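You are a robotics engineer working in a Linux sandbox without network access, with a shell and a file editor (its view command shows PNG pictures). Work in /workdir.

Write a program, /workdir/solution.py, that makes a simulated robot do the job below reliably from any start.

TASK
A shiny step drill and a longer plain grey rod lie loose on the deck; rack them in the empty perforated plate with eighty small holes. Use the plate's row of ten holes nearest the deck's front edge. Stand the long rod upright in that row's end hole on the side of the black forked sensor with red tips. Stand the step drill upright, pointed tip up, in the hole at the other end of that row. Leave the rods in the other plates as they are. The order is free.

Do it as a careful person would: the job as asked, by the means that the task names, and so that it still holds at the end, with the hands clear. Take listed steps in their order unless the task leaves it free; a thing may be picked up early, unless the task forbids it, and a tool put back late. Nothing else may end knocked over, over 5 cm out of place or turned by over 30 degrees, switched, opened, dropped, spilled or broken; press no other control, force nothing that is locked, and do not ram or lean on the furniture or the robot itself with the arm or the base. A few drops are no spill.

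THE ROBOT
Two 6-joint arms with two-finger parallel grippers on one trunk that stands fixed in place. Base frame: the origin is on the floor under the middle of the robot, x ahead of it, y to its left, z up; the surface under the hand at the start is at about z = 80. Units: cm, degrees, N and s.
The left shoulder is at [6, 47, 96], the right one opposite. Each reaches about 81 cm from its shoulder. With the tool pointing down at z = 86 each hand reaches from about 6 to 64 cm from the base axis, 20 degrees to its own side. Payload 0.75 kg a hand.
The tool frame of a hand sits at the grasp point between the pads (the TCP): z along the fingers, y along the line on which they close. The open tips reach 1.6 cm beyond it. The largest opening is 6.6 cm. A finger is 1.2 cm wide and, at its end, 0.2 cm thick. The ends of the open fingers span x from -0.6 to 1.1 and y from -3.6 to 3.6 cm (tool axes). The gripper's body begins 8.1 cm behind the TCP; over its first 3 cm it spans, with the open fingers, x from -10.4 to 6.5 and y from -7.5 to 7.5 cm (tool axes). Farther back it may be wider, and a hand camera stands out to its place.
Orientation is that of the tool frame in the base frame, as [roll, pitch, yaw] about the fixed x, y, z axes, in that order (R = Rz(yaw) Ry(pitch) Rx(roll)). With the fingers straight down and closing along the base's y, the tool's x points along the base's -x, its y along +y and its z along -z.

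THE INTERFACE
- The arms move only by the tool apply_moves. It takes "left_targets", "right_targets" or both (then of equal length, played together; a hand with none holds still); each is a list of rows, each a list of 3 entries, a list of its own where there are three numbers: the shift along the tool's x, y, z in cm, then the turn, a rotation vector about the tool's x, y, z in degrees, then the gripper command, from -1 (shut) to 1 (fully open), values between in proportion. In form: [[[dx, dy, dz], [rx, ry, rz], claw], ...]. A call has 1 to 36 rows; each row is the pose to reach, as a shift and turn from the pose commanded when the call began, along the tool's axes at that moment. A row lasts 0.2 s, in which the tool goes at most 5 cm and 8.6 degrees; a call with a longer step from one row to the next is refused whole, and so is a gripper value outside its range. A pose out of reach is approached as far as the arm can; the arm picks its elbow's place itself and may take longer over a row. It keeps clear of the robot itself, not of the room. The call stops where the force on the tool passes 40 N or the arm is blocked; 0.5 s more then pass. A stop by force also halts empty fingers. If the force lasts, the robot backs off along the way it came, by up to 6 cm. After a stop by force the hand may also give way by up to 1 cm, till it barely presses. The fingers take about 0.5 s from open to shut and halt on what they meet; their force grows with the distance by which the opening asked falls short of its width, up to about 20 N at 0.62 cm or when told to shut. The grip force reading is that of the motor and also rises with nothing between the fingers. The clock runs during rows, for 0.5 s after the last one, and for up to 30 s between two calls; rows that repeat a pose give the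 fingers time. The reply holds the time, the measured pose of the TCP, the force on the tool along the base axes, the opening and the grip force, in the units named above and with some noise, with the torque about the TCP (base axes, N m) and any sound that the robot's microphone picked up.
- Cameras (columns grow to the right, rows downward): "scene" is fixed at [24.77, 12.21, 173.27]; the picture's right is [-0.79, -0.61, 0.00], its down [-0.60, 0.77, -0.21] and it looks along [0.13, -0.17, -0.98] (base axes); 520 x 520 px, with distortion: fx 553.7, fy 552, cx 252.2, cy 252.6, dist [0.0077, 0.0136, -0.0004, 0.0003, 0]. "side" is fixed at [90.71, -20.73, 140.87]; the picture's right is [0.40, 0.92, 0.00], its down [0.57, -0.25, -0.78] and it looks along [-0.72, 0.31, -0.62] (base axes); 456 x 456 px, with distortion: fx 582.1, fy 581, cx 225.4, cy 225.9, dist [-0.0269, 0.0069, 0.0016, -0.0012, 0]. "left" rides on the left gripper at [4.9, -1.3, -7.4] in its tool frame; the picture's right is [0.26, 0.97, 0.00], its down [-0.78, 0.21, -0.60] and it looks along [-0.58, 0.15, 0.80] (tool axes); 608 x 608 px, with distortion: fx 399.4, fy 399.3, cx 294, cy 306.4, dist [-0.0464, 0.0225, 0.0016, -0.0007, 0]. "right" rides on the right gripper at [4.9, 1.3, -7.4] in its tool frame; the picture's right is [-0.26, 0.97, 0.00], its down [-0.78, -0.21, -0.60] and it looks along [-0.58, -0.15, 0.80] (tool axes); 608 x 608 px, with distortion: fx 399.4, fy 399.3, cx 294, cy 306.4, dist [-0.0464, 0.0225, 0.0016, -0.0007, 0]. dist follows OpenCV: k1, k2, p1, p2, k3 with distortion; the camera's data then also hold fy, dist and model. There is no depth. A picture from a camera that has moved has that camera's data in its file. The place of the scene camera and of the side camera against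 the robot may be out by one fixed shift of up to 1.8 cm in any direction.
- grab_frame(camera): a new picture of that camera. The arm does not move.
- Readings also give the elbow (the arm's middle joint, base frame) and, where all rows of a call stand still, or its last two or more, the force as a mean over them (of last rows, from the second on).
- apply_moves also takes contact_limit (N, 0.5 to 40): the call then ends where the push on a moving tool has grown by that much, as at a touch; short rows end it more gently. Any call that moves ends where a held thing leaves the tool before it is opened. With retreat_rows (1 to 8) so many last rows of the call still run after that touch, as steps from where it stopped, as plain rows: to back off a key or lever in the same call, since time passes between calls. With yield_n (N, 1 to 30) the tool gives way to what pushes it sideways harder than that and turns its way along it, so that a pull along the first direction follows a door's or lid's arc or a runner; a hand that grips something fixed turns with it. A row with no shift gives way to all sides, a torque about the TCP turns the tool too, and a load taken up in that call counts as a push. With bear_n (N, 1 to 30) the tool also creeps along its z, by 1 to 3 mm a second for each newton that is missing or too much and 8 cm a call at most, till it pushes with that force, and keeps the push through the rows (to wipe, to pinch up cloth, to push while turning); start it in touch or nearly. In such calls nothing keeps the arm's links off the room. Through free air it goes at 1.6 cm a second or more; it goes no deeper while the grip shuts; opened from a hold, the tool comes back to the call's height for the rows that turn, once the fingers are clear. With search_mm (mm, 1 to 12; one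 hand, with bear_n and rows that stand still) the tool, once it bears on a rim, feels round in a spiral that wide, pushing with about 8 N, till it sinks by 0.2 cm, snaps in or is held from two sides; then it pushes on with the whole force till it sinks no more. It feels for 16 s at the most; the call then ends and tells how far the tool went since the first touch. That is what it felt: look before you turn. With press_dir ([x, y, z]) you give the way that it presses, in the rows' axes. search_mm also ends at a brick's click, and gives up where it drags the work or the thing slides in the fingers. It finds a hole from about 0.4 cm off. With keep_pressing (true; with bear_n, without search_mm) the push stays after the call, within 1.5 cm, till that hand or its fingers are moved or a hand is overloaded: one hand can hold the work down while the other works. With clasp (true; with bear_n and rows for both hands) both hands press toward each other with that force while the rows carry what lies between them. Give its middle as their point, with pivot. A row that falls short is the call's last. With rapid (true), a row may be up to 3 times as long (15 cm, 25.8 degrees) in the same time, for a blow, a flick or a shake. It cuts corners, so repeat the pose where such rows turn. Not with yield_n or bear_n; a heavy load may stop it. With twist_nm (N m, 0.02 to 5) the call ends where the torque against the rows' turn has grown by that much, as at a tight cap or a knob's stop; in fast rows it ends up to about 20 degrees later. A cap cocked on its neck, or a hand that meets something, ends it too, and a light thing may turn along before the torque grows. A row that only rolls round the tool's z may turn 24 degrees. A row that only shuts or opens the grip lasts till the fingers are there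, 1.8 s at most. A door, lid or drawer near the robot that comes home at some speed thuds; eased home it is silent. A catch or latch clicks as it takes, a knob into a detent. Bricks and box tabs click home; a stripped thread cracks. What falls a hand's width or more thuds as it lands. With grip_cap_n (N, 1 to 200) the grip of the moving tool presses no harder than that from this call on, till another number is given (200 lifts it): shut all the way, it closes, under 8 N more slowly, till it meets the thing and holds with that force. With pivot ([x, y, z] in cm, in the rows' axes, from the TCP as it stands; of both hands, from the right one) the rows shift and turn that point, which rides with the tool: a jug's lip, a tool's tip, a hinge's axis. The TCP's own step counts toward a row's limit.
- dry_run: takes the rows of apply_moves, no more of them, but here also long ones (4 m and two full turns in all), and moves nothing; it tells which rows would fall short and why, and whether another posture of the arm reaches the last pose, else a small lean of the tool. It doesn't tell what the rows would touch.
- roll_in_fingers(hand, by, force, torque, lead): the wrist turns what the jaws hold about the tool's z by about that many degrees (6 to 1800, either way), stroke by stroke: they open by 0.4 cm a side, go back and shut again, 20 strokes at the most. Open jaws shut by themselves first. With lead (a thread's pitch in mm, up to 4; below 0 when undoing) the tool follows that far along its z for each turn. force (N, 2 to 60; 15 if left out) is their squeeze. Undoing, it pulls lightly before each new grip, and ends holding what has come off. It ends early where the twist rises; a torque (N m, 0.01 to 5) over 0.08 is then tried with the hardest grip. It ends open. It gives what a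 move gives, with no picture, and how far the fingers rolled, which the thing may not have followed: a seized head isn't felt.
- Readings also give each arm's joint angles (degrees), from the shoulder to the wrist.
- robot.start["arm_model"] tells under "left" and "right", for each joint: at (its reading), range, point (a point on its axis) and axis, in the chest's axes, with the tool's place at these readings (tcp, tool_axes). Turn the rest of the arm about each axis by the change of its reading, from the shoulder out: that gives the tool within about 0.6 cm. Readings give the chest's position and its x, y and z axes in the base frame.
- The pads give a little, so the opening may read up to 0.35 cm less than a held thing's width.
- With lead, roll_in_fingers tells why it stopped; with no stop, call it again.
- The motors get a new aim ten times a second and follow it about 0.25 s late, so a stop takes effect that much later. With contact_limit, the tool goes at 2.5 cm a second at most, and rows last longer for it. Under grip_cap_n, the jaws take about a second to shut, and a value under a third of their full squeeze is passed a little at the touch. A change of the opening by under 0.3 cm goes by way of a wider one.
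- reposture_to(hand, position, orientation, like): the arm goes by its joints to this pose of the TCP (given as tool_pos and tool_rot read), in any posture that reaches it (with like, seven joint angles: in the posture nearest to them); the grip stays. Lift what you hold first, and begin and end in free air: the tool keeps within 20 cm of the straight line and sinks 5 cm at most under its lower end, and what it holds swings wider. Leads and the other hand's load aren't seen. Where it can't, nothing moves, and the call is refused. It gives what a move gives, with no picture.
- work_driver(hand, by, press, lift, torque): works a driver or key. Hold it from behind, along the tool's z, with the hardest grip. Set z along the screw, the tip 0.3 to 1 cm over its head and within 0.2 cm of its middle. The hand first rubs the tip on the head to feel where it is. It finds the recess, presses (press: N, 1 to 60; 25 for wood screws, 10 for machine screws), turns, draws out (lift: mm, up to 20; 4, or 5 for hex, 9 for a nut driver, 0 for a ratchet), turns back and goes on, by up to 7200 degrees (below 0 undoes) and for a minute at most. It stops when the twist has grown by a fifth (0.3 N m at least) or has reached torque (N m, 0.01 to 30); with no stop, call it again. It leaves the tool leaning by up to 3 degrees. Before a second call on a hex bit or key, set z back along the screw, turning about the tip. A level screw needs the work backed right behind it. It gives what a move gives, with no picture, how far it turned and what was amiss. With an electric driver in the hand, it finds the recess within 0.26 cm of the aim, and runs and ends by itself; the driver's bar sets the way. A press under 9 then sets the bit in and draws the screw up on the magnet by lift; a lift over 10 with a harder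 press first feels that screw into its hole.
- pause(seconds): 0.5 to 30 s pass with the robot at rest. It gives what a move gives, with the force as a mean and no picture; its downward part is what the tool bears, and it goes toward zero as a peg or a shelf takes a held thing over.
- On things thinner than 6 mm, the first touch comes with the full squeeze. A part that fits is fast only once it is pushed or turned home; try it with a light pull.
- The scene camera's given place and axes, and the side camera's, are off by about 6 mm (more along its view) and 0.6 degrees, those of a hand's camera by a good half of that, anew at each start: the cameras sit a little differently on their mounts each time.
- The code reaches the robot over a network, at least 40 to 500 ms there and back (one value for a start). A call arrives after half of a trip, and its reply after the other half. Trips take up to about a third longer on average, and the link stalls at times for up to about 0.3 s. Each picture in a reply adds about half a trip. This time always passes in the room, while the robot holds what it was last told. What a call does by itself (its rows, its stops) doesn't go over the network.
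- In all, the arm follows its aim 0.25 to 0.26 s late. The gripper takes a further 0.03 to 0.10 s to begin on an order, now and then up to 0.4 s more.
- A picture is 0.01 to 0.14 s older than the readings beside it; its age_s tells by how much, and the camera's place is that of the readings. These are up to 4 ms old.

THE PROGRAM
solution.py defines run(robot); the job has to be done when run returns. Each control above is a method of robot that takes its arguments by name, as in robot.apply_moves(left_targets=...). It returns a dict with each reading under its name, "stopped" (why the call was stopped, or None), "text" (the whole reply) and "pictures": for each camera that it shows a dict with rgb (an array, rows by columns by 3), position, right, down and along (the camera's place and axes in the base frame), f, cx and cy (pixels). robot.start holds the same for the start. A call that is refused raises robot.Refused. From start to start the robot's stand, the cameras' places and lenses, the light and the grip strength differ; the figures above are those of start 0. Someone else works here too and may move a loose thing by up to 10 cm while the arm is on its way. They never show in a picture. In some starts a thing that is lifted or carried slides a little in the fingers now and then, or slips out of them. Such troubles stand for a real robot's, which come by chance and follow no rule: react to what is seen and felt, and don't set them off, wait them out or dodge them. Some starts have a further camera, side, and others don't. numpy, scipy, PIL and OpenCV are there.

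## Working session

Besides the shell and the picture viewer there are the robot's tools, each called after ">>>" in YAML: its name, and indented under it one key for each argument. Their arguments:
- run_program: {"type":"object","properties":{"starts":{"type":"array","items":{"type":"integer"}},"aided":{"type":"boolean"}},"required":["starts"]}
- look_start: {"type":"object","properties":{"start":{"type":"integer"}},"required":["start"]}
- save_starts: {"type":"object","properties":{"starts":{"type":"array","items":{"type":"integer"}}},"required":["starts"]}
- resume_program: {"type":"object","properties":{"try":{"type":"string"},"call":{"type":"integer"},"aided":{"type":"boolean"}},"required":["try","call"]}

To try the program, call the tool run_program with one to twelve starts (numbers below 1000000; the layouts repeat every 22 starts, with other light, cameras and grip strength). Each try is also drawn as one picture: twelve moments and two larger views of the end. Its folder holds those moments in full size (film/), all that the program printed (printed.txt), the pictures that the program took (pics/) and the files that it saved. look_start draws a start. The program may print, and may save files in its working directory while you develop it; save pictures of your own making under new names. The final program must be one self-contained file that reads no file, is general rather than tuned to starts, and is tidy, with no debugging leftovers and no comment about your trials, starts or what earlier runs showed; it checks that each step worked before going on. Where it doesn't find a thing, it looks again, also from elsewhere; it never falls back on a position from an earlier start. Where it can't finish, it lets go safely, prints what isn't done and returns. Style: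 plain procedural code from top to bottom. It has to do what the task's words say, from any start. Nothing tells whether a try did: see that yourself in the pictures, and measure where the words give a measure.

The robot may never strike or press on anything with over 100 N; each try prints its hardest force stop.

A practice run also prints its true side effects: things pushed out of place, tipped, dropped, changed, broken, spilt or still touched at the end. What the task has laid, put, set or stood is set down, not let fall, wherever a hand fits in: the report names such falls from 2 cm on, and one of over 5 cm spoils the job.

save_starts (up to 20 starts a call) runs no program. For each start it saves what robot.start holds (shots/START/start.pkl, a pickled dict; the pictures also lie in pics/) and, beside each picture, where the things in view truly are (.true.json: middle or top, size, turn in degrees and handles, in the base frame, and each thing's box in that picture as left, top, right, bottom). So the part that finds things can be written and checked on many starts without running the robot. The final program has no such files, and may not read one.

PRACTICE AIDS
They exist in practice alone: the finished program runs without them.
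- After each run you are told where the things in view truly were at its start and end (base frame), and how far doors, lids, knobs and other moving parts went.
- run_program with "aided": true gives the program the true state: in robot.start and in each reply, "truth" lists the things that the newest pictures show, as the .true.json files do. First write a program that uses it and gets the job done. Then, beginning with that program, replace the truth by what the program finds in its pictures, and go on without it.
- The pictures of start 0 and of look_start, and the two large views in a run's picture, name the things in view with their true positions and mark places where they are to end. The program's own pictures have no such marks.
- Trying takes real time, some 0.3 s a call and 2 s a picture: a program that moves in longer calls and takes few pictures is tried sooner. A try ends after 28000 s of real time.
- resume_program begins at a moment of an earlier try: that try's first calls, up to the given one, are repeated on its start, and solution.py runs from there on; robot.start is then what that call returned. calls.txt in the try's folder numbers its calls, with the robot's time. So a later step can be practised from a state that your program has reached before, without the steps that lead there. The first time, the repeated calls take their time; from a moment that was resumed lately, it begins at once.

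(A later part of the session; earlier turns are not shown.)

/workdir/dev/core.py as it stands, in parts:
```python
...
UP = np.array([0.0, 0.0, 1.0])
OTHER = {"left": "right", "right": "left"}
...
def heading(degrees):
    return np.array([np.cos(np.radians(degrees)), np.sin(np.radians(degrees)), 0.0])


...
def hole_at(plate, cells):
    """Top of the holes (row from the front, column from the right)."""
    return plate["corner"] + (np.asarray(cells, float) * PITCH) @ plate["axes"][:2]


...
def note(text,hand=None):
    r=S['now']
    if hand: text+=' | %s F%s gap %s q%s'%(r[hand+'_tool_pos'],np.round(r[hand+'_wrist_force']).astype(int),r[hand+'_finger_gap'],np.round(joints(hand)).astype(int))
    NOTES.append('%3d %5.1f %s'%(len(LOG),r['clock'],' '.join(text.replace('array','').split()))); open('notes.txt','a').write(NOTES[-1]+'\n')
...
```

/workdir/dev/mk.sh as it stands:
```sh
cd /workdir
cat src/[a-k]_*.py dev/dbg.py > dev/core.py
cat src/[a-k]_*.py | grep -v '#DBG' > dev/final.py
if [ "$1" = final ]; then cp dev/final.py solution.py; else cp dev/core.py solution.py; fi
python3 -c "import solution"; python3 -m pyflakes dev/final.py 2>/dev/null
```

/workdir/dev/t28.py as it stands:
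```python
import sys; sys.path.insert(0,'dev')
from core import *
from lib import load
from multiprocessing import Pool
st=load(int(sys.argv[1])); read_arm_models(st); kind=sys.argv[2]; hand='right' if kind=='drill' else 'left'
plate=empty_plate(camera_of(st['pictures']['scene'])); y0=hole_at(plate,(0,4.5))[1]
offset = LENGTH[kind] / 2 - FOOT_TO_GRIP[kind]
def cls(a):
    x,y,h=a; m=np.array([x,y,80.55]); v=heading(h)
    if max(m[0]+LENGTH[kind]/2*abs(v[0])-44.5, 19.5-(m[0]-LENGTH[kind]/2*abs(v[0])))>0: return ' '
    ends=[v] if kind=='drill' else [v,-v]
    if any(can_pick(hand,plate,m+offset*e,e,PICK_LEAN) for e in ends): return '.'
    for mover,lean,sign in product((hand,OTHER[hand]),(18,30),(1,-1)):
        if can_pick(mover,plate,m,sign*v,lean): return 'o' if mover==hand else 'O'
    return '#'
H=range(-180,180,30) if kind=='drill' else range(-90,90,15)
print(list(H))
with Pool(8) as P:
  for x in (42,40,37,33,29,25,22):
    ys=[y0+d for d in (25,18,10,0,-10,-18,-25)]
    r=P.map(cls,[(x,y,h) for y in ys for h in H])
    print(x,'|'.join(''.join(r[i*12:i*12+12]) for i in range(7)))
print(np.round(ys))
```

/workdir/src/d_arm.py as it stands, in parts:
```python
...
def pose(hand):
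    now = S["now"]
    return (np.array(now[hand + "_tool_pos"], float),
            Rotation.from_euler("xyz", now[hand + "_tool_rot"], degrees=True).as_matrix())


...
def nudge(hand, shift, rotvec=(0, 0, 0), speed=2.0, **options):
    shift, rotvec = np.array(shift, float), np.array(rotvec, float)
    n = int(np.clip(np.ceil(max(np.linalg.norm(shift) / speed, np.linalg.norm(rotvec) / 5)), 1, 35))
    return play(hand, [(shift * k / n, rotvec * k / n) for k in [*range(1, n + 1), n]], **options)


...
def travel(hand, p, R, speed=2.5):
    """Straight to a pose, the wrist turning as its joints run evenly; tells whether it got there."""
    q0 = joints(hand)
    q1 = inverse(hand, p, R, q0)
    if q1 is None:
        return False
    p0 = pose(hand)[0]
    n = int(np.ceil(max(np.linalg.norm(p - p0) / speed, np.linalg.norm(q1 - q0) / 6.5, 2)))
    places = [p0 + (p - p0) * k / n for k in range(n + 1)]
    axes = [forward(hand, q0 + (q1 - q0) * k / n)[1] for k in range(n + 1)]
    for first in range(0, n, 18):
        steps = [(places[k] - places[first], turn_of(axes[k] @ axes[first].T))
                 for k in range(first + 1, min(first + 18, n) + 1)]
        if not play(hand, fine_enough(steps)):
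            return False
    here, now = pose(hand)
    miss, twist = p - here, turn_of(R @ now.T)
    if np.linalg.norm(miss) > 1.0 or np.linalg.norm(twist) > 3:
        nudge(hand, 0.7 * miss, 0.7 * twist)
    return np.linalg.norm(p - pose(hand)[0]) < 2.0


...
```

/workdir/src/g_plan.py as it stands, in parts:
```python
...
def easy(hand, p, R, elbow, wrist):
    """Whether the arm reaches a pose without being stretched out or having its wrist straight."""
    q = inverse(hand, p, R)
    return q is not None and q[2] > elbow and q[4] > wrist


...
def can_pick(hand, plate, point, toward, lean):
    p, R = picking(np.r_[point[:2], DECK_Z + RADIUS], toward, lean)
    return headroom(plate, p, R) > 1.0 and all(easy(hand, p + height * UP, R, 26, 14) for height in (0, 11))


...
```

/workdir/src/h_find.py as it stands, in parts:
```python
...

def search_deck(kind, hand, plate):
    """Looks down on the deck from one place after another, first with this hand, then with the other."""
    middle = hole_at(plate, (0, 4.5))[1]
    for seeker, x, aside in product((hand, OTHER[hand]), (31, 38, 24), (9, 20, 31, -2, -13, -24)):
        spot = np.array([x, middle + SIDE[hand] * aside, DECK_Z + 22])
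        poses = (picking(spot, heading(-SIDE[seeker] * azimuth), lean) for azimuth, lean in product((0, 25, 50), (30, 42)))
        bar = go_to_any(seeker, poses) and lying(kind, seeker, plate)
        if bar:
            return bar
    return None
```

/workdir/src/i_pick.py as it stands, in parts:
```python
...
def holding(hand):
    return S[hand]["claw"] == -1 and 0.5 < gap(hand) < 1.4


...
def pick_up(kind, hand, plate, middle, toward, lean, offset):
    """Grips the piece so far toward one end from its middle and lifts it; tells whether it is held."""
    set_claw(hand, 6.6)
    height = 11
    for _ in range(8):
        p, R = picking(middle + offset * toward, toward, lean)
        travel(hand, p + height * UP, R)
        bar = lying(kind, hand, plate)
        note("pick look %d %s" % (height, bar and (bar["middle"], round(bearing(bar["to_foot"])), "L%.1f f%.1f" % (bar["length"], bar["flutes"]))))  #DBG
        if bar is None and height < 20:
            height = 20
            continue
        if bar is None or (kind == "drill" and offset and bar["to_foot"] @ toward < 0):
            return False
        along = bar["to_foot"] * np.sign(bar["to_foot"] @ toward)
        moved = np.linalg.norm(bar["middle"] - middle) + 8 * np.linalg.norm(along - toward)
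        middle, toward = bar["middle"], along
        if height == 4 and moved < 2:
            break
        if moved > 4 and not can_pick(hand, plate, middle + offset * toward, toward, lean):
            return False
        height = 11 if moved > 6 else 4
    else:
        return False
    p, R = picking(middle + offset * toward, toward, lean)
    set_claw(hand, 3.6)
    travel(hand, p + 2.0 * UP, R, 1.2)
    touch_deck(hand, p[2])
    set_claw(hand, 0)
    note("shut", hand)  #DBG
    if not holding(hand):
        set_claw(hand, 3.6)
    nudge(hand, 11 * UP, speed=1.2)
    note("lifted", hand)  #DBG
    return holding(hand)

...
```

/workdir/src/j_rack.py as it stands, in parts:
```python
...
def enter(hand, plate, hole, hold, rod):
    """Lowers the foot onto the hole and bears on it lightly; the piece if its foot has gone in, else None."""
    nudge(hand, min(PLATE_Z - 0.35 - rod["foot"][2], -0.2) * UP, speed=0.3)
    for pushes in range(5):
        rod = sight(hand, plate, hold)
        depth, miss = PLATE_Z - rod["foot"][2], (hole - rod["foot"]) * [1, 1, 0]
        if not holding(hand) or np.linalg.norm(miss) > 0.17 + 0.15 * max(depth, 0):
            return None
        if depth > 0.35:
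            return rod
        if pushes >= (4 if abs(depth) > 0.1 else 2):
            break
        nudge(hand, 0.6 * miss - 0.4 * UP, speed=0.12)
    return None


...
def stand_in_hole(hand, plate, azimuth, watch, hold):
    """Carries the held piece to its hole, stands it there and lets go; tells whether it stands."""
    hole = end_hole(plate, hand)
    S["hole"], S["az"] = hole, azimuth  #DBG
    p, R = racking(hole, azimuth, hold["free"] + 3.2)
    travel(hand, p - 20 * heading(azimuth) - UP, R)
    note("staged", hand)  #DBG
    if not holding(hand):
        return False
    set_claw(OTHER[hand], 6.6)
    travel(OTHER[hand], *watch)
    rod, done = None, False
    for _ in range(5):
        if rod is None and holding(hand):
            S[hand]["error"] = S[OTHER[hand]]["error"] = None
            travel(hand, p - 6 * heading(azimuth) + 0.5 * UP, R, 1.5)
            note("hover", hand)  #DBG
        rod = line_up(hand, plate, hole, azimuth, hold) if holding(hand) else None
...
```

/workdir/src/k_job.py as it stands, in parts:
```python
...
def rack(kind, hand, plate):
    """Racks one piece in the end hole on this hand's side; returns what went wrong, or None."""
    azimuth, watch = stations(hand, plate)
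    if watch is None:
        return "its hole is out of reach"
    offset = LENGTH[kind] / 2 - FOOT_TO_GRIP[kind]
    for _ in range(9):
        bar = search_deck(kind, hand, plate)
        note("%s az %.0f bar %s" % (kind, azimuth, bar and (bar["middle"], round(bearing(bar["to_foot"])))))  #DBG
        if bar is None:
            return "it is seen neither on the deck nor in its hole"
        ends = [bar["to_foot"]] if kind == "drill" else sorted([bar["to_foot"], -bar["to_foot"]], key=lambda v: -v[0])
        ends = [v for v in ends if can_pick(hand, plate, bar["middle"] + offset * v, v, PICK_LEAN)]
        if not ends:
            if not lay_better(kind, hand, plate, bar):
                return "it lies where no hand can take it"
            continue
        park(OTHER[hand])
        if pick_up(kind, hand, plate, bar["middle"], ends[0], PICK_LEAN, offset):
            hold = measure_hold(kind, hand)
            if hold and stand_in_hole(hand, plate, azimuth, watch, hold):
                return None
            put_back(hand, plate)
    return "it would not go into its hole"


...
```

```bash
cd /workdir; python3 - <<'E'
p='src/g_plan.py'; s=open(p).read()
s=s.replace("and all(easy(hand, p + height * UP, R, 26, 14) for height in (0, 11))","and easy(hand, p, R, 48, 14) and easy(hand, p + 11 * UP, R, 28, 14)")
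open(p,'w').write(s)
E
sh dev/mk.sh; sed -i 's/product((hand,OTHER\[hand\]),(18,30),(1,-1))/product((hand,OTHER[hand]),(18,30,6,42),(1,-1))/; s/Pool(8)/Pool(2)/' dev/t28.py; time python3 dev/t28.py 1 rod; python3 dev/t28.py 0 drill
```

```text
[-90, -75, -60, -45, -30, -15, 0, 15, 30, 45, 60, 75]
42 oo         o|oo         o|oo         o|OO         O|OO         O|##         #|##         #
40 o..o     ...|o..o     ...|o...     ooo|o.O.     OOO|OOOO     OOO|OOOO     OOO|OOOO     OOO
37 ....o.......|............|..O.........|..O..oOOOOOo|OOOOOOOOOOOO|OOOOOOOO#OOO|OOOOOOOOOOOO
33 ............|............|..o.........|..O...OOOO..|OooOOOOOOOOO|OOOOOOOOOOOO|OOOOOOOOOOOO
29 ............|............|..o.........|......OOOo..|oOoOOOOOOOOO|OOOOOOOOOOOO|OOOOOOOOOOOO
25 .....   ....|.....   ....|.....   ....|.O...   O...|oOOOO   OOOo|OOOOO   OOOO|OOOOO   OOOO
22 ##         #|##         #|##         #|##         #|##         #|##         #|##         #
[ 16.   9.   1.  -9. -19. -27. -34.]
[-180, -150, -120, -90, -60, -30, 0, 30, 60, 90, 120, 150]
42   OOO   OOO |  OOO   OOO |  OOO   OOO |  ooO   ooO |  #oo   #oo |  ###   ### |  ###   ### 
40 OOOOOOOOOOOO|OOOOOOOOOOOO|OoOOOOO.OOOO|ooooOO...oOO|oooo.....ooo|ooo#...o.#oo|o#o#...#.#oo
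37 OOOOOOOOOOOO|OOOOOOOOOOOO|OoOoOOO.O.OO|ooOoo...O.oo|oooo....o.oo|ooo....oo.oo|o#o....#..oo
33 OOOOOOOOOOOO|OOoOOOOOoOOO|OoOooOO.O.oO|ooooo...o...|o.o.....o..o|oo.....oo..o|oo.....o...o
29 OOOOOOOOOOOO|OOooOOOOooOO|OooooOO....O|ooooo...o...|o.......o...|o.......o...|.......oo...
25 OOOOOOOOOOOO|OOOoOOOOO.OO|OooooOOoo..O|.ooooo.oo...|....oo.oo...|....oo.oo...|....oo.oo...
22   O#O   O#O |  O#O   O#O |  O#o   O#. |  O#o   O#. |  .#o   o#. |  .#o   o#. |  .#o   o#. 
[ 25.  18.  10.   0. -10. -18. -25.]
real	0m14.920s
user	0m28.082s
sys	0m0.075s
```

```bash
cd /workdir; cut -c1-150 runs/021_start14/notes.txt | head -62
```

```text
  0   0.0 plate (([ 57.81, -12.15, 89. ]), 0.7) left
  4   8.7 closer left (([ 1.01, 0.66, -0.2 ]), 77, np.float64(6.1))
  9  20.4 drill az -23 bar (([ 34.05, -12.69, 81.48]), 5)
 11  22.8 pick look 11 (([ 33.14, -12.25, 80.95]), 5, 'L8.3 f7.8')
 13  24.9 pick look 4 None
 16  28.6 pick look 20 (([ 39.83, -18.26, 82.71]), -7, 'L8.8 f10.2')
 19  31.9 pick look 11 (([ 39.05, -18.84, 80.97]), -3, 'L8.3 f8.7')
 21  33.9 pick look 4 (([ 38.1 , -18.02, 80.88]), -2, 'L8.4 f9.6')
 24  40.4 touch 0.15 | [36.59, -17.93, 81.88] F[-3 -6 0] gap 3.6 q[ 55 21 118 -50 34 -83]
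 25  42.1 shut | [36.64, -17.93, 81.91] F[ 0 -1 2] gap 0.99 q[ 55 21 118 -50 34 -82]
 26  45.1 lifted | [36.3, -18.31, 91.46] F[ 0 -2 -12] gap 0.99 q[ 55 9 113 -35 48 -102]
 27  45.1 hold [ 3.97 -0.04 3.65] [-0.86 0. -0.5 ] free 4.54 clear 1.00 end 0.14 1.63
 30  55.3 staged | [38.0, -4.21, 97.29] F[3 7 5] gap 0.99 q[ 72 39 68 -60 87 108]
 33  63.5 hover | [50.44, -10.13, 97.45] F[-12 -17 -2] gap 0.99 q[ 57 39 67 -62 74 98]
 35  63.5 foot [-5.05 -1.71 2.05] lean [ 6.1 -1.6] free 4.40 clear 0.80 end 0.00 2.38 n35/77 m2/6 elbow 67
 38  68.0 foot [-0.18 0.71 2.65] lean [ 6.8 -2. ] free 4.38 clear 0.65 end 0.00 2.43 n18/76 m8/12 elbow 52
 41  72.2 foot [ 0.14 -0.08 1.85] lean [3.2 0.2] free 4.42 clear 0.61 end -0.02 2.40 n20/77 m7/12 elbow 55
 44  76.3 foot [-0.08 -0.03 0.55] lean [3.8 0.3] free 4.49 clear 0.77 end -0.02 0.99 n28/77 m8/11 elbow 56
 47  79.0 foot [ 0.08 -0.12 -0.01] lean [2.5 0.7] free 4.48 clear 0.74 end 0.00 0.96 n27/75 m5/12 elbow 56
 50  81.7 foot [ 0.12 -0.13 -0.02] lean [1.9 1.4] free 4.48 clear 0.63 end 0.00 0.90 n27/75 m6/12 elbow 56
 53  84.5 foot [-0.08 -0.2 0.56] lean [4.2 2.2] free 4.44 clear 0.59 end 0.08 0.92 n26/76 m8/11 elbow 54
 56  88.6 foot [-0.18 0.13 1.78] lean [ 4.6 -1.7] free 4.44 clear 0.66 end 0.00 2.43 n22/76 m8/12 elbow 56
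 59  92.7 foot [-0.04 0.08 1.21] lean [ 4. -0.9] free 4.43 clear 0.68 end 0.00 2.40 n26/76 m8/12 elbow 55
 62  96.8 foot [-0.11 0.07 0.64] lean [4.5 0.7] free 4.45 clear 0.73 end -0.02 0.95 n28/76 m8/12 elbow 54
 65 100.9 foot [0.01 0.01 0.79] lean [ 4.6 -0.2] free 4.42 clear 0.72 end -0.02 0.95 n27/76 m8/12 elbow 55
 68 103.6 foot [ 0.07 -0.04 0.03] lean [ 4.7 -0.2] free 4.42 clear 0.71 end 0.00 0.95 n27/75 m7/12 elbow 56
 71 106.3 foot [ 0.06 -0.04 0.02] lean [ 5.4 -0.2] free 4.42 clear 0.68 end 0.00 0.91 n25/74 m6/12 elbow 56
 74 108.9 foot [ 0.08 -0.05 0.03] lean [ 5.4 -0.2] free 4.42 clear 0.63 end 0.00 0.92 n25/74 m7/12 elbow 57
 77 111.8 foot [-0.21 -0.23 0.18] lean [6.8 0.9] free 4.41 clear 0.69 end 0.00 0.92 n27/74 m7/12 elbow 55
 80 115.9 foot [0.01 0.22 2.08] lean [ 5.2 -1.1] free 4.41 clear 0.63 end 0.00 2.45 n18/75 m8/12 elbow 55
 83 119.9 foot [-0.07 -0.11 0.97] lean [ 5.2 -0.1] free 4.39 clear 0.65 end 0.00 2.40 n25/75 m7/12 elbow 57
 86 124.0 foot [ 0.06 -0.06 0.46] lean [2.9 0.7] free 4.45 clear 0.67 end -0.04 0.91 n24/75 m7/12 elbow 56
 89 128.1 foot [-0.22 0.13 0.75] lean [ 4.8 -0.7] free 4.42 clear 0.61 end -0.02 0.88 n27/75 m8/12 elbow 56
 92 132.1 foot [-0.04 0.05 1.04] lean [ 5.6 -0.6] free 4.39 clear 0.62 end 0.00 2.38 n25/75 m7/12 elbow 56
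 95 135.0 foot [ 0.07 -0.04 0.03] lean [3.7 0.2] free 4.40 clear 0.70 end 0.00 0.90 n24/74 m8/12 elbow 57
 98 137.6 foot [ 0.07 -0.04 0.02] lean [4.1 0.3] free 4.39 clear 0.67 end 0.00 0.92 n25/74 m8/12 elbow 57
101 140.2 foot [ 0.07 -0.03 0.03] lean [ 4.4 -0.2] free 4.38 clear 0.58 end 0.08 0.89 n25/74 m7/12 elbow 57
104 143.1 foot [-0.08 -0.25 0.04] lean [4.8 1.6] free 4.43 clear 0.66 end 0.00 0.91 n26/74 m8/12 elbow 56
107 147.2 foot [-0.13 0.28 2.14] lean [ 5.5 -1.5] free 4.45 clear 0.56 end 0.00 2.39 n17/75 m8/12 elbow 55
110 151.2 foot [ 0.01 -0.26 0.33] lean [5.3 0.7] free 4.71 clear 0.64 end 0.00 0.94 n25/74 m7/12 elbow 57
113 155.3 foot [-0.09 0.1 1.12] lean [ 4.7 -0.5] free 4.37 clear 0.65 end 0.00 2.40 n24/75 m7/12 elbow 57
116 159.4 foot [-0.07 0.07 1. ] lean [ 4.2 -0.5] free 4.36 clear 0.61 end 0.00 2.45 n23/75 m7/12 elbow 57
119 162.2 foot [0. 0.1 0.02] lean [ 2.9 -0.1] free 4.35 clear 0.67 end 0.00 0.96 n25/74 m8/12 elbow 57
122 164.9 foot [-0.01 -0.02 -0.63] lean [ 3.5 -0.4] free 4.99 clear 0.54 end 0.02 0.90 n18/74 m7/12 elbow 58
125 167.6 foot [-0.06 -0.03 -1.08] lean [ 4.1 -0.2] free 4.39 clear 0.63 end 0.00 0.94 n16/74 m8/12 elbow 58
125 167.6 sink [ 0.21 -0.15 3.3 ] depth 1.08 | [55.43, -10.15, 94.29] F[2 3 5] gap 0.99 q[ 54 49 58 -70 73 99]
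128 170.2 foot [-0.06 -0.05 -1.46] lean [ 3.9 -0.1] free 4.37 clear 0.68 end -0.02 0.89 n12/74 m7/12 elbow 59
128 170.2 sink [ 0.19 -0.14 2.9 ] depth 1.46 | [55.4, -10.1, 93.88] F[1 0 5] gap 0.99 q[ 54 50 59 -71 72 100]
131 172.9 foot [-0.07 -0.05 -1.95] lean [ 4. -0.6] free 4.32 clear 0.61 end 0.02 0.96 nNone/75 m-1/12 elbow 59
131 172.9 sink [ 0.18 -0.18 2.35] depth 1.95 | [55.34, -10.09, 93.34] F[2 0 4] gap 0.99 q[ 54 50 59 -71 72 101]
134 175.5 foot [-0.02 -0.04 -2.44] lean [ 2. -0.3] free 4.35 clear 0.60 end -0.02 0.92 nNone/75 m-1/12 elbow 59
134 175.5 sink [ 0.1 -0.11 1.92] depth 2.44 | [55.25, -10.06, 92.89] F[4 2 5] gap 0.99 q[ 54 50 59 -71 72 102]
139 182.9 stands [0.5 1. ]
147 202.8 rod az -11 bar (([29.62, 4.54, 79.59]), -176)
149 205.0 pick look 11 (([30.16, 5.11, 79.65]), 3, 'L11.3 f1.2')
151 207.0 pick look 4 (([30.55, 5.46, 79.64]), 5, 'L11.0 f1.5')
154 213.1 touch 0.68 | [30.91, 5.3, 81.17] F[-4 2 14] gap 3.54 q[ 71 34 95 -40 50 -79]
155 215.0 shut | [30.91, 5.02, 81.16] F[-1 -2 10] gap 0.99 q[ 71 34 95 -40 49 -78]
156 218.0 lifted | [30.67, 5.86, 88.9] F[ 0 2 -12] gap 0.99 q[ 71 27 91 -33 62 -90]
157 218.0 hold [4. 0.38 4.6 ] [-0.86 0.01 -0.5 ] free 5.04 clear 1.00 end 0.00 1.21
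159 226.4 staged | [36.41, 6.54, 97.55] F[ 5 -19 -5] gap 0.99 q[ 70 16 106 -76 50 108]
163 235.7 hover | [50.12, 4.06, 98.89] F[-11 18 -2] gap 0.99 q[ 55 29 82 -68 40 88]
```

```bash
cd /workdir; python3 - <<'E'
p='src/i_pick.py'; s=open(p).read()
s=s.replace("    height = 11\n    for _ in range(8):","    height, lowest = 11, 4\n    for _ in range(9):")
s=s.replace('''        if bar is None and height < 20:
            height = 20
''','''        if bar is None and height < 20:
            height, lowest = 20, min(lowest + 2 * (height == lowest), 10)
''')
s=s.replace("if height == 4 and moved < 2:","if height == lowest and moved < 2:")
s=s.replace("height = 11 if moved > 6 else 4","height = 11 if moved > 6 else lowest")
s=s.replace('''    travel(hand, p + 2.0 * UP, R, 1.2)
    touch_deck''','''    if not travel(hand, p + 2.0 * UP, R, 1.2):
        return False
    touch_deck''')
open(p,'w').write(s)
p='src/d_arm.py'; s=open(p).read()
s=s.replace("return np.linalg.norm(p - pose(hand)[0]) < 2.0","return np.linalg.norm(p - pose(hand)[0]) < 3.5")
open(p,'w').write(s)
p='src/j_rack.py'; s=open(p).read()
s=s.replace('''    travel(hand, p - 20 * heading(azimuth) - UP, R)
    note("staged", hand)  #DBG
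    if not holding(hand):
        return False
''','''    if not travel(hand, p - 20 * heading(azimuth) - UP, R) or not holding(hand):
        return False
    note("staged", hand)  #DBG
''')
s=s.replace('''        nudge(hand, 0.6 * miss - 0.4 * UP, speed=0.12)''','''        nudge(hand, (0.6 if depth > 0.1 else 2.0) * miss - 0.4 * UP, speed=0.12)''')
open(p,'w').write(s)
p='src/h_find.py'; s=open(p).read()
s=s.replace('''def search_deck(kind, hand, plate):
    """Looks down on the deck from one place after another, first with this hand, then with the other."""
    middle = hole_at(plate, (0, 4.5))[1]
    for seeker, x, aside in product((hand, OTHER[hand]), (31, 38, 24), (9, 20, 31, -2, -13, -24)):
''','''def search_deck(kind, hand, plate, first):
    """Looks down on the deck from one place after another, with this hand and then the other."""
    middle = hole_at(plate, (0, 4.5))[1]
    places = list(product((hand, OTHER[hand]), (31, 38, 24), (9, 20, -2, 31, -13, -24)))
    for seeker, x, aside in places[first:] + places[:first]:
''')
open(p,'w').write(s)
p='src/k_job.py'; s=open(p).read()
s=s.replace('''    for _ in range(9):
        bar = search_deck(kind, hand, plate)''','''    for attempt in range(9):
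        bar = search_deck(kind, hand, plate, attempt // 3)''')
open(p,'w').write(s)
E
sh dev/mk.sh; cat dev/brief.py
```

```text
import sys,re,glob
for d in sorted(glob.glob('/workdir/runs/%s_start*'%sys.argv[1]),key=lambda d:int(d.split('start')[1])):
    try: L=open(d+'/notes.txt').read().splitlines()
    except: print(d,'no notes'); continue
    o=[]; n=0; un=0; last=None
    for l in L:
        w=l.split()
        if w[2]=='foot':
            n+=1; m=re.search(r'free (\S+) clear (\S+) end \S+ (\S+) n(\w+)/(\w+)',l); f=float(m[1])
            if float(m[2])<=0.3 or float(m[3])<=0.5: un+=1
            elif last is not None and abs(f-last)>0.3: o.append('SLIDE%+.1f@%s'%(f-last,w[0]))
            if float(m[2])>0.3 and float(m[3])>0.5: last=f
            continue
        if w[2]=='sink': dep=w[w.index('depth')+1]; continue
        if w[2]=='hold': last=float(w[w.index('free')+1]); o.append('hold%.1f'%last); dep=None; n=un=0
        elif w[2]=='stands': o.append('n%d/u%d d%s %s'%(n,un,dep,''.join(w[3:]).replace('0.','.')))
        elif w[2] in('drill','rod'): o.append('| %s az%s%s'%(w[2],w[4],' NONE' if 'None' in l else ''))
        elif w[2]=='touch': o.append('t'+w[3])
        elif w[2] in('STOP','put','lay'): o.append(' '.join(w[2:5])+'@'+w[0])
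        elif w[2] in('lifted','staged','hover','shut'):
            g=float(w[w.index('gap')+1])
            if not 0.5<g<1.4: o.append('EMPTY-%s@%s'%(w[2],w[0]))
        elif w[2]=='pick' and 'None' in l: o.append('nolook')
    print(d.split('start')[1],' '.join(o),'T'+L[-1].split()[1])
```

>>> run_program:
  starts: [19,37,60,14,101,102]

```text
start 19: the program ran to its end; ended at 196 s after 136 calls; force stops 0; side effects: none; picture: runs/022_start19/film.png
truly, at the start (base frame, cm): long carbide rod middle [30.6, 0.0, 80.5], turned -90.0 degrees; plate D row 1 hole 1 top [56.2, -1.8, 86.5], turned -89.0 degrees; step drill middle [32.4, -18.0, 80.5], turned -90.0 degrees; plate D row 1 hole 10 top [56.4, -17.2, 86.5], turned -89.0 degrees; eighty-hole perforated plate middle [62.4, -9.4, 87.6], turned -89.0 degrees
truly, at the end (base frame, cm): long carbide rod middle [56.2, -1.7, 92.4], turned 81.0 degrees; plate D row 1 hole 1 top [56.2, -1.8, 86.5], turned -89.0 degrees; step drill middle [56.4, -17.2, 90.6], turned -58.0 degrees; plate D row 1 hole 10 top [56.4, -17.2, 86.5], turned -89.0 degrees; black stop button middle [48.6, -53.5, 85.0], slid to -0.0 (shut 0.0, open 0.4); blue count clear button middle [48.6, -58.5, 85.0], slid to -0.0 (shut 0.0, open 0.4)
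truly, parts that move: blue count clear button slides from 0 (shut) to 4 (open) mm: -0 at the start, -0 to -0 on the way, -0 at the end; cell light switch turns from 0 (shut) to 90 (open) degrees: 90 at the start, 90 to 90 on the way, 90 at the end; green start button slides from 0 (shut) to 4 (open) mm: -0 at the start, -0 to -0 on the way, -0 at the end; black stop button slides from 0 (shut) to 4 (open) mm: -0 at the start, -0 to -0 on the way, -0 at the end; console emergency stop slides from 0 (shut) to 8 (open) mm: 0 at the start, 0 to 0 on the way, 0 at the end; jaws drawer slides from 0 (shut) to 420 (open) mm: 0 at the start, 0 to 0 on the way, 0 at the end
The drill stands in its hole.
The rod stands in its hole.

start 37: the program ran to its end; ended at 203 s after 119 calls; force stops 0; side effects: none; picture: runs/022_start37/film.png
truly, at the start (base frame, cm): long carbide rod middle [30.6, 10.0, 80.5], turned -90.0 degrees; plate D row 1 hole 1 top [56.2, 8.2, 86.5], turned -89.0 degrees; step drill middle [32.4, -8.0, 80.5], turned -90.0 degrees; plate D row 1 hole 10 top [56.4, -7.2, 86.5], turned -89.0 degrees; jaws drawer middle [40.2, 23.5, 68.7], slid to 0.0 (shut 0.0, open 42.0); eighty-hole perforated plate middle [62.4, 0.6, 87.6], turned -89.0 degrees; green start button middle [48.6, -38.5, 85.0], slid to -0.0 (shut 0.0, open 0.4)
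truly, at the end (base frame, cm): long carbide rod middle [56.2, 8.3, 92.4], turned 86.0 degrees; plate D row 1 hole 1 top [56.2, 8.2, 86.5], turned -89.0 degrees; step drill middle [56.4, -7.2, 90.6], turned 72.0 degrees; plate D row 1 hole 10 top [56.4, -7.2, 86.5], turned -89.0 degrees; green start button middle [48.6, -38.5, 85.0], slid to -0.0 (shut 0.0, open 0.4); black stop button middle [48.6, -43.5, 85.0], slid to -0.0 (shut 0.0, open 0.4); blue count clear button middle [48.6, -48.5, 85.0], slid to -0.0 (shut 0.0, open 0.4); console emergency stop middle [46.9, -60.0, 93.5], slid to 0.0 (shut 0.0, open 0.8); cell light switch middle [48.1, -55.6, 85.2], turned to 90.0 degrees (shut 0.0, open 90.0); jaws drawer middle [40.2, 23.5, 68.7], slid to 0.0 (shut 0.0, open 42.0); main switch middle [48.1, -63.1, 85.2], turned to 90.0 degrees (shut 0.0, open 90.0)
truly, parts that move: jaws drawer slides from 0 (shut) to 420 (open) mm: 0 at the start, 0 to 0 on the way, 0 at the end; green start button slides from 0 (shut) to 4 (open) mm: -0 at the start, -0 to -0 on the way, -0 at the end; blue count clear button slides from 0 (shut) to 4 (open) mm: -0 at the start, -0 to -0 on the way, -0 at the end; console emergency stop slides from 0 (shut) to 8 (open) mm: 0 at the start, 0 to 0 on the way, 0 at the end; cell light switch turns from 0 (shut) to 90 (open) degrees: 90 at the start, 90 to 90 on the way, 90 at the end; main switch turns from 0 (shut) to 90 (open) degrees: 90 at the start, 90 to 90 on the way, 90 at the end; black stop button slides from 0 (shut) to 4 (open) mm: -0 at the start, -0 to -0 on the way, -0 at the end; collets drawer slides from 0 (shut) to 420 (open) mm: 0 at the start, 0 to 0 on the way, 0 at the end
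The drill stands in its hole.
The rod stands in its hole.

start 60: the program ran to its end; ended at 201 s after 140 calls; force stops 0; side effects: none; picture: runs/022_start60/film.png
truly, at the start (base frame, cm): long carbide rod middle [30.6, 0.0, 80.5], turned -90.0 degrees; plate D row 1 hole 1 top [56.2, -1.8, 86.5], turned -89.0 degrees; step drill middle [32.4, -18.0, 80.5], turned -90.0 degrees; plate D row 1 hole 10 top [56.4, -17.2, 86.5], turned -89.0 degrees; green start button middle [48.6, -48.5, 85.0], slid to -0.0 (shut 0.0, open 0.4); jaws drawer middle [40.2, 13.5, 68.7], slid to 0.0 (shut 0.0, open 42.0); eighty-hole perforated plate middle [62.4, -9.4, 87.6], turned -89.0 degrees; cell light switch middle [48.1, -65.6, 85.2], turned to 90.0 degrees (shut 0.0, open 90.0)
truly, at the end (base frame, cm): long carbide rod middle [56.2, -1.7, 92.4], turned 76.0 degrees; plate D row 1 hole 1 top [56.2, -1.8, 86.5], turned -89.0 degrees; step drill middle [56.4, -17.3, 90.6], turned 70.0 degrees; plate D row 1 hole 10 top [56.4, -17.2, 86.5], turned -89.0 degrees; green start button middle [48.6, -48.5, 85.0], slid to -0.0 (shut 0.0, open 0.4); black stop button middle [48.6, -53.5, 85.0], slid to -0.0 (shut 0.0, open 0.4); blue count clear button middle [48.6, -58.5, 85.0], slid to -0.0 (shut 0.0, open 0.4)
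truly, parts that move: green start button slides from 0 (shut) to 4 (open) mm: -0 at the start, -0 to -0 on the way, -0 at the end; jaws drawer slides from 0 (shut) to 420 (open) mm: 0 at the start, 0 to 0 on the way, 0 at the end; cell light switch turns from 0 (shut) to 90 (open) degrees: 90 at the start, 90 to 90 on the way, 90 at the end; collets drawer slides from 0 (shut) to 420 (open) mm: 0 at the start, 0 to 0 on the way, 0 at the end; narrow cupboard door turns from 0 (shut) to 100 (open) degrees: 0 at the start, 0 to 0 on the way, 0 at the end; black stop button slides from 0 (shut) to 4 (open) mm: -0 at the start, -0 to -0 on the way, -0 at the end; blue count clear button slides from 0 (shut) to 4 (open) mm: -0 at the start, -0 to -0 on the way, -0 at the end
The drill stands in its hole.
The rod stands in its hole.

start 14: the program ran to its end; ended at 319 s after 225 calls; force stops 0; side effects: none; picture: runs/022_start14/film.png
truly, at the start (base frame, cm): long carbide rod middle [30.6, 5.0, 80.5], turned -90.0 degrees; plate D row 1 hole 1 top [56.2, 3.2, 86.5], turned -89.0 degrees; step drill middle [32.4, -13.0, 80.5], turned -90.0 degrees; plate D row 1 hole 10 top [56.4, -12.2, 86.5], turned -89.0 degrees; eighty-hole perforated plate middle [62.4, -4.4, 87.6], turned -89.0 degrees; jaws drawer middle [40.2, 18.5, 68.7], slid to 0.0 (shut 0.0, open 42.0); thin carbide rod middle [78.6, -12.6, 90.7], turned -117.0 degrees
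truly, at the end (base frame, cm): long carbide rod middle [56.2, 3.2, 92.4], turned 68.0 degrees; plate D row 1 hole 1 top [56.2, 3.2, 86.5], turned -89.0 degrees; step drill middle [56.4, -12.3, 90.6], turned 68.0 degrees; plate D row 1 hole 10 top [56.4, -12.2, 86.5], turned -89.0 degrees; cell light switch middle [48.1, -60.6, 85.2], turned to 90.0 degrees (shut 0.0, open 90.0); jaws drawer middle [40.2, 18.5, 68.7], slid to 0.0 (shut 0.0, open 42.0)
truly, parts that move: jaws drawer slides from 0 (shut) to 420 (open) mm: 0 at the start, 0 to 0 on the way, 0 at the end; green start button slides from 0 (shut) to 4 (open) mm: -0 at the start, -0 to -0 on the way, -0 at the end; black stop button slides from 0 (shut) to 4 (open) mm: -0 at the start, -0 to -0 on the way, -0 at the end; console emergency stop slides from 0 (shut) to 8 (open) mm: 0 at the start, 0 to 0 on the way, 0 at the end; cell light switch turns from 0 (shut) to 90 (open) degrees: 90 at the start, 90 to 90 on the way, 90 at the end
The drill stands in its hole.
The rod stands in its hole.

start 101: the program ran to its end; ended at 361 s after 226 calls; force stops 0; side effects: none; picture: runs/022_start101/film.png
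truly, at the start (base frame, cm): long carbide rod middle [30.6, 0.0, 80.5], turned -90.0 degrees; plate D row 1 hole 1 top [56.2, -1.7, 86.5], turned -89.0 degrees; step drill middle [32.4, -18.0, 80.5], turned -90.0 degrees; plate D row 1 hole 10 top [56.4, -17.2, 86.5], turned -89.0 degrees; jaws drawer middle [40.2, 13.5, 68.7], slid to 0.0 (shut 0.0, open 42.0); eighty-hole perforated plate middle [62.4, -9.4, 87.6], turned -89.0 degrees
truly, at the end (base frame, cm): long carbide rod middle [56.0, -1.6, 92.4], turned 73.0 degrees; plate D row 1 hole 1 top [56.0, -1.7, 86.5], turned -89.0 degrees; step drill middle [56.3, -17.1, 90.6], turned 86.0 degrees; plate D row 1 hole 10 top [56.4, -17.2, 86.5], turned -89.0 degrees; black stop button middle [48.6, -53.5, 85.0], slid to -0.0 (shut 0.0, open 0.4); blue count clear button middle [48.6, -58.5, 85.0], slid to -0.0 (shut 0.0, open 0.4); cell light switch middle [48.2, -65.6, 85.2], turned to 90.0 degrees (shut 0.0, open 90.0)
truly, parts that move: jaws drawer slides from 0 (shut) to 420 (open) mm: 0 at the start, 0 to 0 on the way, 0 at the end; cell light switch turns from 0 (shut) to 90 (open) degrees: 90 at the start, 90 to 90 on the way, 90 at the end; green start button slides from 0 (shut) to 4 (open) mm: -0 at the start, -0 to -0 on the way, -0 at the end; black stop button slides from 0 (shut) to 4 (open) mm: -0 at the start, -0 to -0 on the way, -0 at the end; console emergency stop slides from 0 (shut) to 8 (open) mm: 0 at the start, 0 to 0 on the way, 0 at the end; blue count clear button slides from 0 (shut) to 4 (open) mm: -0 at the start, -0 to -0 on the way, -0 at the end
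The drill stands in its hole.
The rod stands in its hole.

start 102: the program ran to its end; ended at 228 s after 176 calls; force stops 0; side effects: none; picture: runs/022_start102/film.png
truly, at the start (base frame, cm): long carbide rod middle [30.6, 5.0, 80.5], turned -90.0 degrees; plate D row 1 hole 1 top [56.2, 3.3, 86.5], turned -89.0 degrees; step drill middle [32.4, -13.0, 80.5], turned -90.0 degrees; plate D row 1 hole 10 top [56.4, -12.2, 86.5], turned -89.0 degrees; eighty-hole perforated plate middle [62.4, -4.4, 87.6], turned -89.0 degrees; green start button middle [48.6, -43.5, 85.0], slid to -0.0 (shut 0.0, open 0.4); jaws drawer middle [40.2, 18.5, 68.7], slid to 0.0 (shut 0.0, open 42.0); black stop button middle [48.6, -48.5, 85.0], slid to -0.0 (shut 0.0, open 0.4)
truly, at the end (base frame, cm): long carbide rod middle [56.1, 3.3, 92.4], turned 139.0 degrees; plate D row 1 hole 1 top [56.2, 3.3, 86.5], turned -89.0 degrees; step drill middle [56.3, -12.2, 90.6], turned 67.0 degrees; plate D row 1 hole 10 top [56.3, -12.2, 86.5], turned -89.0 degrees; green start button middle [48.6, -43.5, 85.0], slid to -0.0 (shut 0.0, open 0.4); black stop button middle [48.6, -48.5, 85.0], slid to -0.0 (shut 0.0, open 0.4); blue count clear button middle [48.6, -53.5, 85.0], slid to -0.0 (shut 0.0, open 0.4); cell light switch middle [48.2, -60.6, 85.2], turned to 90.0 degrees (shut 0.0, open 90.0); jaws drawer middle [40.2, 18.5, 68.7], slid to 0.0 (shut 0.0, open 42.0)
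truly, parts that move: green start button slides from 0 (shut) to 4 (open) mm: -0 at the start, -0 to -0 on the way, -0 at the end; jaws drawer slides from 0 (shut) to 420 (open) mm: 0 at the start, 0 to 0 on the way, 0 at the end; black stop button slides from 0 (shut) to 4 (open) mm: -0 at the start, -0 to -0 on the way, -0 at the end; blue count clear button slides from 0 (shut) to 4 (open) mm: -0 at the start, -0 to -0 on the way, -0 at the end; cell light switch turns from 0 (shut) to 90 (open) degrees: 90 at the start, 90 to 90 on the way, 90 at the end; console emergency stop slides from 0 (shut) to 8 (open) mm: 0 at the start, 0 to 0 on the way, 0 at the end; narrow cupboard door turns from 0 (shut) to 100 (open) degrees: 0 at the start, 0 to 0 on the way, 0 at the end
The drill stands in its hole.
The rod stands in its hole.
```

```bash
cd /workdir; python3 dev/brief.py 022; cut -c1-140 runs/022_start101/notes.txt | sed 's/clear \(....\) end/c\1 e/; s/ elbow/ el/' | head -120
```

```text
14 | drill az-23 t0.25 hold4.3 n44/u0 d2.37 [.631.] | rod az-11 t0.71 hold5.1 n11/u0 d2.53 [.81.84] T308.2
19 | drill az-23 nolook nolook | drill az-23 t-0.31 hold4.8 n12/u0 d2.43 [.871.] | rod az-11 t0.05 hold5.0 n10/u1 d2.39 [.87.66] T185.3
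37 | drill az-23 t-0.19 hold4.6 n10/u0 d2.47 [.531.] | rod az-11 t-0.19 hold4.8 n9/u2 d2.42 [.86.89] T190.8
60 | drill az-23 t1.15 t1.15 hold4.7 n11/u0 d2.42 [.741.] | rod az-11 t0.42 hold4.6 n15/u0 d2.46 [.89.93] T189.2
101 | drill az-23 t0.16 hold5.0 SLIDE+0.3@44 n11/u0 d2.48 [.95.95] | rod az-11 t-0.72 hold4.4 n42/u1 d2.40 [.85.77] T347.5
102 | drill az-24 t0.02 hold4.6 n11/u0 d2.36 [.691.] | rod az-12 t-0.11 STOP stopped in@80 EMPTY-lifted@80 | rod az-12 t-0.07 STOP stopped in@94 EMPTY-lifted@94 | rod az-12 t-0.14 hold5.2 SLIDE+0.3@123 n18/u0 d2.48 [.91.75] T218.5
  0   0.0 plate (([ 56.97, -18.4 , 89. ]), 0.8) left
  4   9.0 closer left (([ 1.6 , -1.03, 0.84]), 76, np.float64(4.9))
 10  22.9 drill az -23 bar (([ 31.15, -16.29, 80.35]), 0)
 12  25.6 pick look 11 (([ 31.22, -16.73, 80.29]), 0, 'L8.1 f7.8')
 14  28.1 pick look 4 (([ 25.92, -16.57, 80.21]), 0, 'L8.0 f4.9')
 17  31.5 pick look 4 (([ 25.87, -16.72, 80.39]), -1, 'L8.1 f8.6')
 21  40.1 touch 0.16 | [24.44, -16.4, 81.4] F[-1 0 2] gap 3.51 q[ 75 16 128 -52 38 -62]
 22  41.9 shut | [24.44, -16.4, 81.4] F[0 2 0] gap 0.99 q[ 75 16 128 -52 38 -62]
 23  45.0 lifted | [24.3, -16.79, 91.44] F[ 1 1 -11] gap 0.99 q[ 75 2 123 -37 54 -83]
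 24  45.0 hold [ 3.92 -0.16 4.41] [-0.81 0. -0.59] free 4.96 c1.00 e 0.50 0.33
 27  55.2 staged | [36.56, -9.26, 97.51] F[-4 -6 2] gap 1.01 q[ 72 28 86 -61 82 114]
 30  63.8 hover | [49.01, -14.92, 98.21] F[-11 -14 -1] gap 1.01 q[ 55 29 83 -64 70 104]
 32  63.8 foot [-5.03 -0.89 3.75] lean [-10.1 0.7] free 5.09 c0.44 e 0.00 2.16 n31/72 m3/5 el 83
 35  69.0 foot [-0.12 0.32 2.06] lean [ 5.1 -0. ] free 5.05 c0.68 e 0.02 1.86 n26/71 m8/10 el 67
 38  73.5 foot [-0.09 -0.18 0.88] lean [4.4 0.5] free 4.78 c0.72 e 0.02 0.60 n28/71 m7/9 el 71
 41  78.0 foot [-0.04 0.16 0.92] lean [ 3.1 -0. ] free 4.82 c0.85 e 0.28 0.55 n28/71 m8/10 el 70
 44  82.5 foot [-0.05 -0.07 0.4 ] lean [4.5 0.1] free 5.16 c0.87 e 0.00 0.69 n31/70 m8/10 el 70
 47  85.3 foot [-0.04 -0.05 -0.02] lean [ 5. -0.1] free 5.08 c0.90 e 0.00 0.73 n32/69 m8/10 el 70
 50  88.4 foot [-0. -0.02 -0.66] lean [5.4 0.2] free 5.06 c0.94 e 0.00 0.73 n32/69 m7/10 el 70
 53  91.7 foot [-0.03 -0.02 -1.04] lean [ 5.3 -0.3] free 5.08 c0.93 e 0.00 0.73 n35/69 m8/10 el 71
 53  91.7 sink [ 0.39 -0.22 4.01] depth 1.04 | [55.63, -16.79, 94.02] F[2 1 5] gap 1.01 q[ 44 36 71 -46 62 87]
 56  95.0 foot [-0.03 -0.01 -1.44] lean [ 4.7 -0.4] free 5.12 c0.89 e 0.00 0.71 n35/70 m7/10 el 72
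 56  95.0 sink [ 0.34 -0.18 3.67] depth 1.44 | [55.57, -16.76, 93.66] F[3 3 7] gap 1.01 q[ 44 36 72 -47 61 88]
 59  98.2 foot [-0.05 0.01 -1.69] lean [ 4.7 -0.6] free 5.13 c0.88 e 0.00 0.63 n35/70 m7/10 el 72
 59  98.2 sink [ 0.32 -0.19 3.43] depth 1.69 | [55.51, -16.74, 93.41] F[2 1 8] gap 1.01 q[ 44 36 72 -48 61 89]
 62 101.5 foot [-0.11 0.05 -2.48] lean [ 3.1 -0.9] free 5.11 c0.93 e 0.00 0.63 n35/70 m8/10 el 73
 62 101.5 sink [ 0.14 -0.09 2.63] depth 2.48 | [55.32, -16.63, 92.59] F[6 3 6] gap 1.01 q[ 44 36 73 -48 60 90]
 67 109.9 stands [0.95 0.95]
 74 129.5 rod az -11 bar (([32.82, -1.18, 82.55]), 1)
 76 132.0 pick look 11 (([31.87, -1.24, 82.02]), 0, 'L12.6 f0.9')
 78 134.5 pick look 4 (([31.2, -1.2, 81.9]), -1, 'L13.0 f1.4')
 81 142.4 touch -0.72 | [31.4, -1.38, 82.03] F[ 0 -2 2] gap 3.55 q[ 72 42 78 -36 55 -89]
 82 144.3 shut | [31.38, -1.39, 82.05] F[-1 5 0] gap 1.01 q[ 72 42 78 -36 55 -89]
 83 147.3 lifted | [31.25, -1.04, 90.94] F[ 0 1 -11] gap 1.01 q[ 72 35 72 -31 68 -98]
 84 147.3 hold [ 4.44 -0.22 2.31] [-0.91 0. -0.41] free 4.37 c0.94 e 0.20 0.39
 86 156.3 staged | [35.05, 1.65, 96.89] F[ 4 -19 -5] gap 1.05 q[ 74 23 95 -72 54 106]
 90 166.3 hover | [48.8, -0.76, 98.2] F[-10 19 -1] gap 1.05 q[ 60 36 71 -64 46 85]
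 92 166.3 foot [-6.48 1.59 3.83] lean [ 9. -0.1] free 4.29 c0.87 e 0.00 2.37 n58/51 m2/5 el 71
 95 171.4 foot [-0. -0.13 1.96] lean [4.8 0.5] free 4.31 c0.67 e 0.00 1.94 n35/48 m7/9 el 52
 98 175.9 foot [0.22 0.08 1.19] lean [ 2.9 -0.1] free 4.37 c0.82 e 0.00 2.45 n36/53 m7/10 el 53
101 180.4 foot [-0.16 -0.06 0.62] lean [ 5.2 -0.5] free 4.48 c0.70 e 0.04 1.12 n32/53 m6/10 el 52
104 184.9 foot [ 0.05 -0.07 0.92] lean [3.4 0.1] free 4.30 c0.75 e 0.00 2.20 n35/51 m6/10 el 53
107 189.3 foot [-0.06 0.07 0.54] lean [5.3 0.4] free 4.42 c0.79 e 0.00 1.20 n35/52 m5/10 el 52
110 192.2 foot [-0.08 0.16 0.03] lean [6.4 0.3] free 4.30 c0.80 e 0.02 1.12 n29/50 m7/10 el 53
113 195.5 foot [-0.41 0.28 0.17] lean [ 8.6 -0.9] free 4.31 c0.71 e 0.00 1.11 n33/52 m5/10 el 52
116 200.0 foot [ 0.1 -0.28 4.22] lean [3.7 1.6] free 4.29 c0.66 e 0.06 2.34 n16/48 m7/10 el 52
119 204.6 foot [-0.01 0.35 0.3 ] lean [ 2.4 -1.2] free 4.28 c0.74 e 0.00 1.23 n22/51 m6/10 el 55
122 209.1 foot [ 0.01 -0.2 1.09] lean [3.6 1. ] free 4.35 c0.64 e 0.00 2.38 n33/49 m6/11 el 52
125 213.6 foot [-0.08 -0.09 0.9 ] lean [ 4.2 -0.3] free 4.34 c0.73 e 0.00 1.21 n34/48 m6/11 el 52
128 218.1 foot [-0.16 0.13 0.27] lean [ 5.4 -0.1] free 4.33 c0.77 e 0.00 1.06 n31/50 m7/11 el 53
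131 222.6 foot [0.04 0. 0.74] lean [ 4.1 -0.1] free 4.34 c0.75 e 0.00 1.23 n34/54 m6/10 el 52
134 227.0 foot [-0.15 -0.07 0.83] lean [4.7 0. ] free 4.31 c0.72 e 0.00 1.24 n36/53 m6/10 el 52
137 231.5 foot [-0.02 0.06 0.78] lean [3.9 0.1] free 4.32 c0.80 e 0.00 1.21 n36/54 m7/11 el 52
140 234.6 foot [0.06 0.11 0.31] lean [4.8 0.6] free 4.32 c0.85 e 0.00 1.25 n31/51 m6/11 el 53
143 237.7 foot [0.09 0.15 0.08] lean [5. 0.3] free 4.29 c0.82 e 0.00 1.22 n28/50 m7/10 el 53
146 240.9 foot [-0.16 0.12 0.23] lean [ 6.1 -0.9] free 4.29 c0.80 e 0.00 1.08 n32/51 m6/10 el 52
149 245.4 foot [-0.02 -0.36 2.76] lean [3.7 1.6] free 4.35 c0.63 e 0.00 2.44 n29/51 m7/9 el 52
152 249.9 foot [0.02 0.04 0.95] lean [ 2.9 -0.3] free 4.35 c0.79 e 0.00 2.50 n36/51 m7/11 el 53
155 254.4 foot [-0.32 -0.08 0.49] lean [ 6.3 -0.2] free 4.56 c0.73 e 0.02 1.12 n31/48 m6/11 el 52
158 258.9 foot [0.15 0.13 0.75] lean [ 2.9 -0.1] free 4.35 c0.75 e 0.00 1.24 n32/51 m7/10 el 54
161 263.4 foot [-0.02 -0.14 1.14] lean [4.3 0.2] free 4.33 c0.71 e 0.00 2.34 n35/51 m5/11 el 51
164 267.8 foot [-0.13 0.07 0.31] lean [ 5.4 -0. ] free 4.35 c0.84 e 0.00 1.14 n32/51 m6/11 el 53
167 272.3 foot [-0.2 -0.02 0.5 ] lean [ 5.2 -0.2] free 4.36 c0.74 e 0.00 1.20 n32/51 m6/11 el 53
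170 276.8 foot [0.17 0.03 1.25] lean [3. 0.3] free 4.38 c0.75 e 0.00 2.44 n35/50 m6/10 el 53
173 281.2 foot [-0.07 -0.11 1.13] lean [4.8 0.2] free 4.31 c0.68 e 0.00 2.31 n37/51 m5/10 el 52
176 289.6 hover | [49.19, -0.92, 97.53] F[ 13 -21 -5] gap 1.05 q[ 60 38 69 -65 46 85]
178 289.6 foot [-6.13 1.64 3.14] lean [ 9.2 -1.4] free 4.33 c0.88 e 0.00 2.30 n60/50 m1/5 el 69
181 294.7 foot [-0.16 -0.17 4.91] lean [1.4 1.9] free 4.44 c0.39 e 0.00 2.31 n12/47 m6/9 el 53
184 299.3 foot [-0.01 0.17 0.59] lean [ 5.2 -0. ] free 4.39 c0.76 e 0.00 1.14 n38/50 m7/10 el 52
187 303.8 foot [ 0.06 -0. 0.97] lean [3.9 0.2] free 4.37 c0.79 e -0.02 2.42 n36/48 m7/10 el 52
190 308.2 foot [-0.17 -0.1 0.89] lean [ 4.8 -0.1] free 4.31 c0.74 e 0.00 1.23 n35/45 m6/11 el 52
193 312.7 foot [-0.06 0.1 0.58] lean [ 4.9 -0. ] free 4.26 c0.77 e 0.00 1.15 n33/49 m6/11 el 52
196 317.2 foot [-0.08 -0.05 0.65] lean [ 4.4 -0.1] free 4.32 c0.74 e 0.00 1.31 n32/45 m6/10 el 52
199 320.3 foot [-0.01 0.09 -0.11] lean [ 5.1 -0.2] free 4.43 c0.81 e 0.00 1.06 n28/47 m7/10 el 53
202 323.4 foot [ 0.02 0.12 -0.46] lean [6.1 0.1] free 4.46 c0.80 e 0.00 0.97 n26/46 m6/11 el 53
205 326.7 foot [-0.07 0.11 -0.77] lean [6.2 0.3] free 4.42 c0.82 e 0.00 0.91 n20/47 m6/11 el 54
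205 326.7 sink [0.43 0.05 3.63] depth 0.77 | [54.29, -3.57, 93.61] F[0 0 5] gap 1.05 q[ 57 51 54 -69 44 86]
208 330.0 foot [-0.04 0.14 -0.93] lean [5.5 0.5] free 4.32 c0.80 e 0.00 1.06 n18/47 m6/11 el 55
208 330.0 sink [0.4 0.1 3.36] depth 0.93 | [54.24, -3.59, 93.33] F[ 7 -8 5] gap 1.05 q[ 57 51 55 -70 43 88]
211 333.2 foot [-0.1 0.11 -1.37] lean [5.9 0.7] free 4.26 c0.74 e 0.04 0.84 n11/48 m6/11 el 55
211 333.2 sink [0.36 0.09 2.86] depth 1.37 | [54.1, -3.55, 92.86] F[ 6 -6 4] gap 1.05 q[ 57 52 55 -71 43 90]
214 336.5 foot [-0.13 0.08 -1.67] lean [5.1 0.6] free 4.31 c0.64 e 0.00 0.83 nNone/44 m-1/11 el 55
214 336.5 sink [0.27 0.08 2.61] depth 1.67 | [54.04, -3.6, 92.61] F[4 0 5] gap 1.05 q[ 57 52 55 -72 43 90]
217 339.5 foot [-0.32 0.05 -2.42] lean [5.4 1.1] free 4.33 c0.48 e -0.60 0.28 nNone/46 m-1/11 el 56
217 339.5 sink [-0.07 0.1 1.88] depth 2.40 | [53.74, -3.59, 91.9] F[ 6 -6 5] gap 1.05 q[ 58 52 56 -73 43 92]
222 347.5 stands [0.85 0.77]
```

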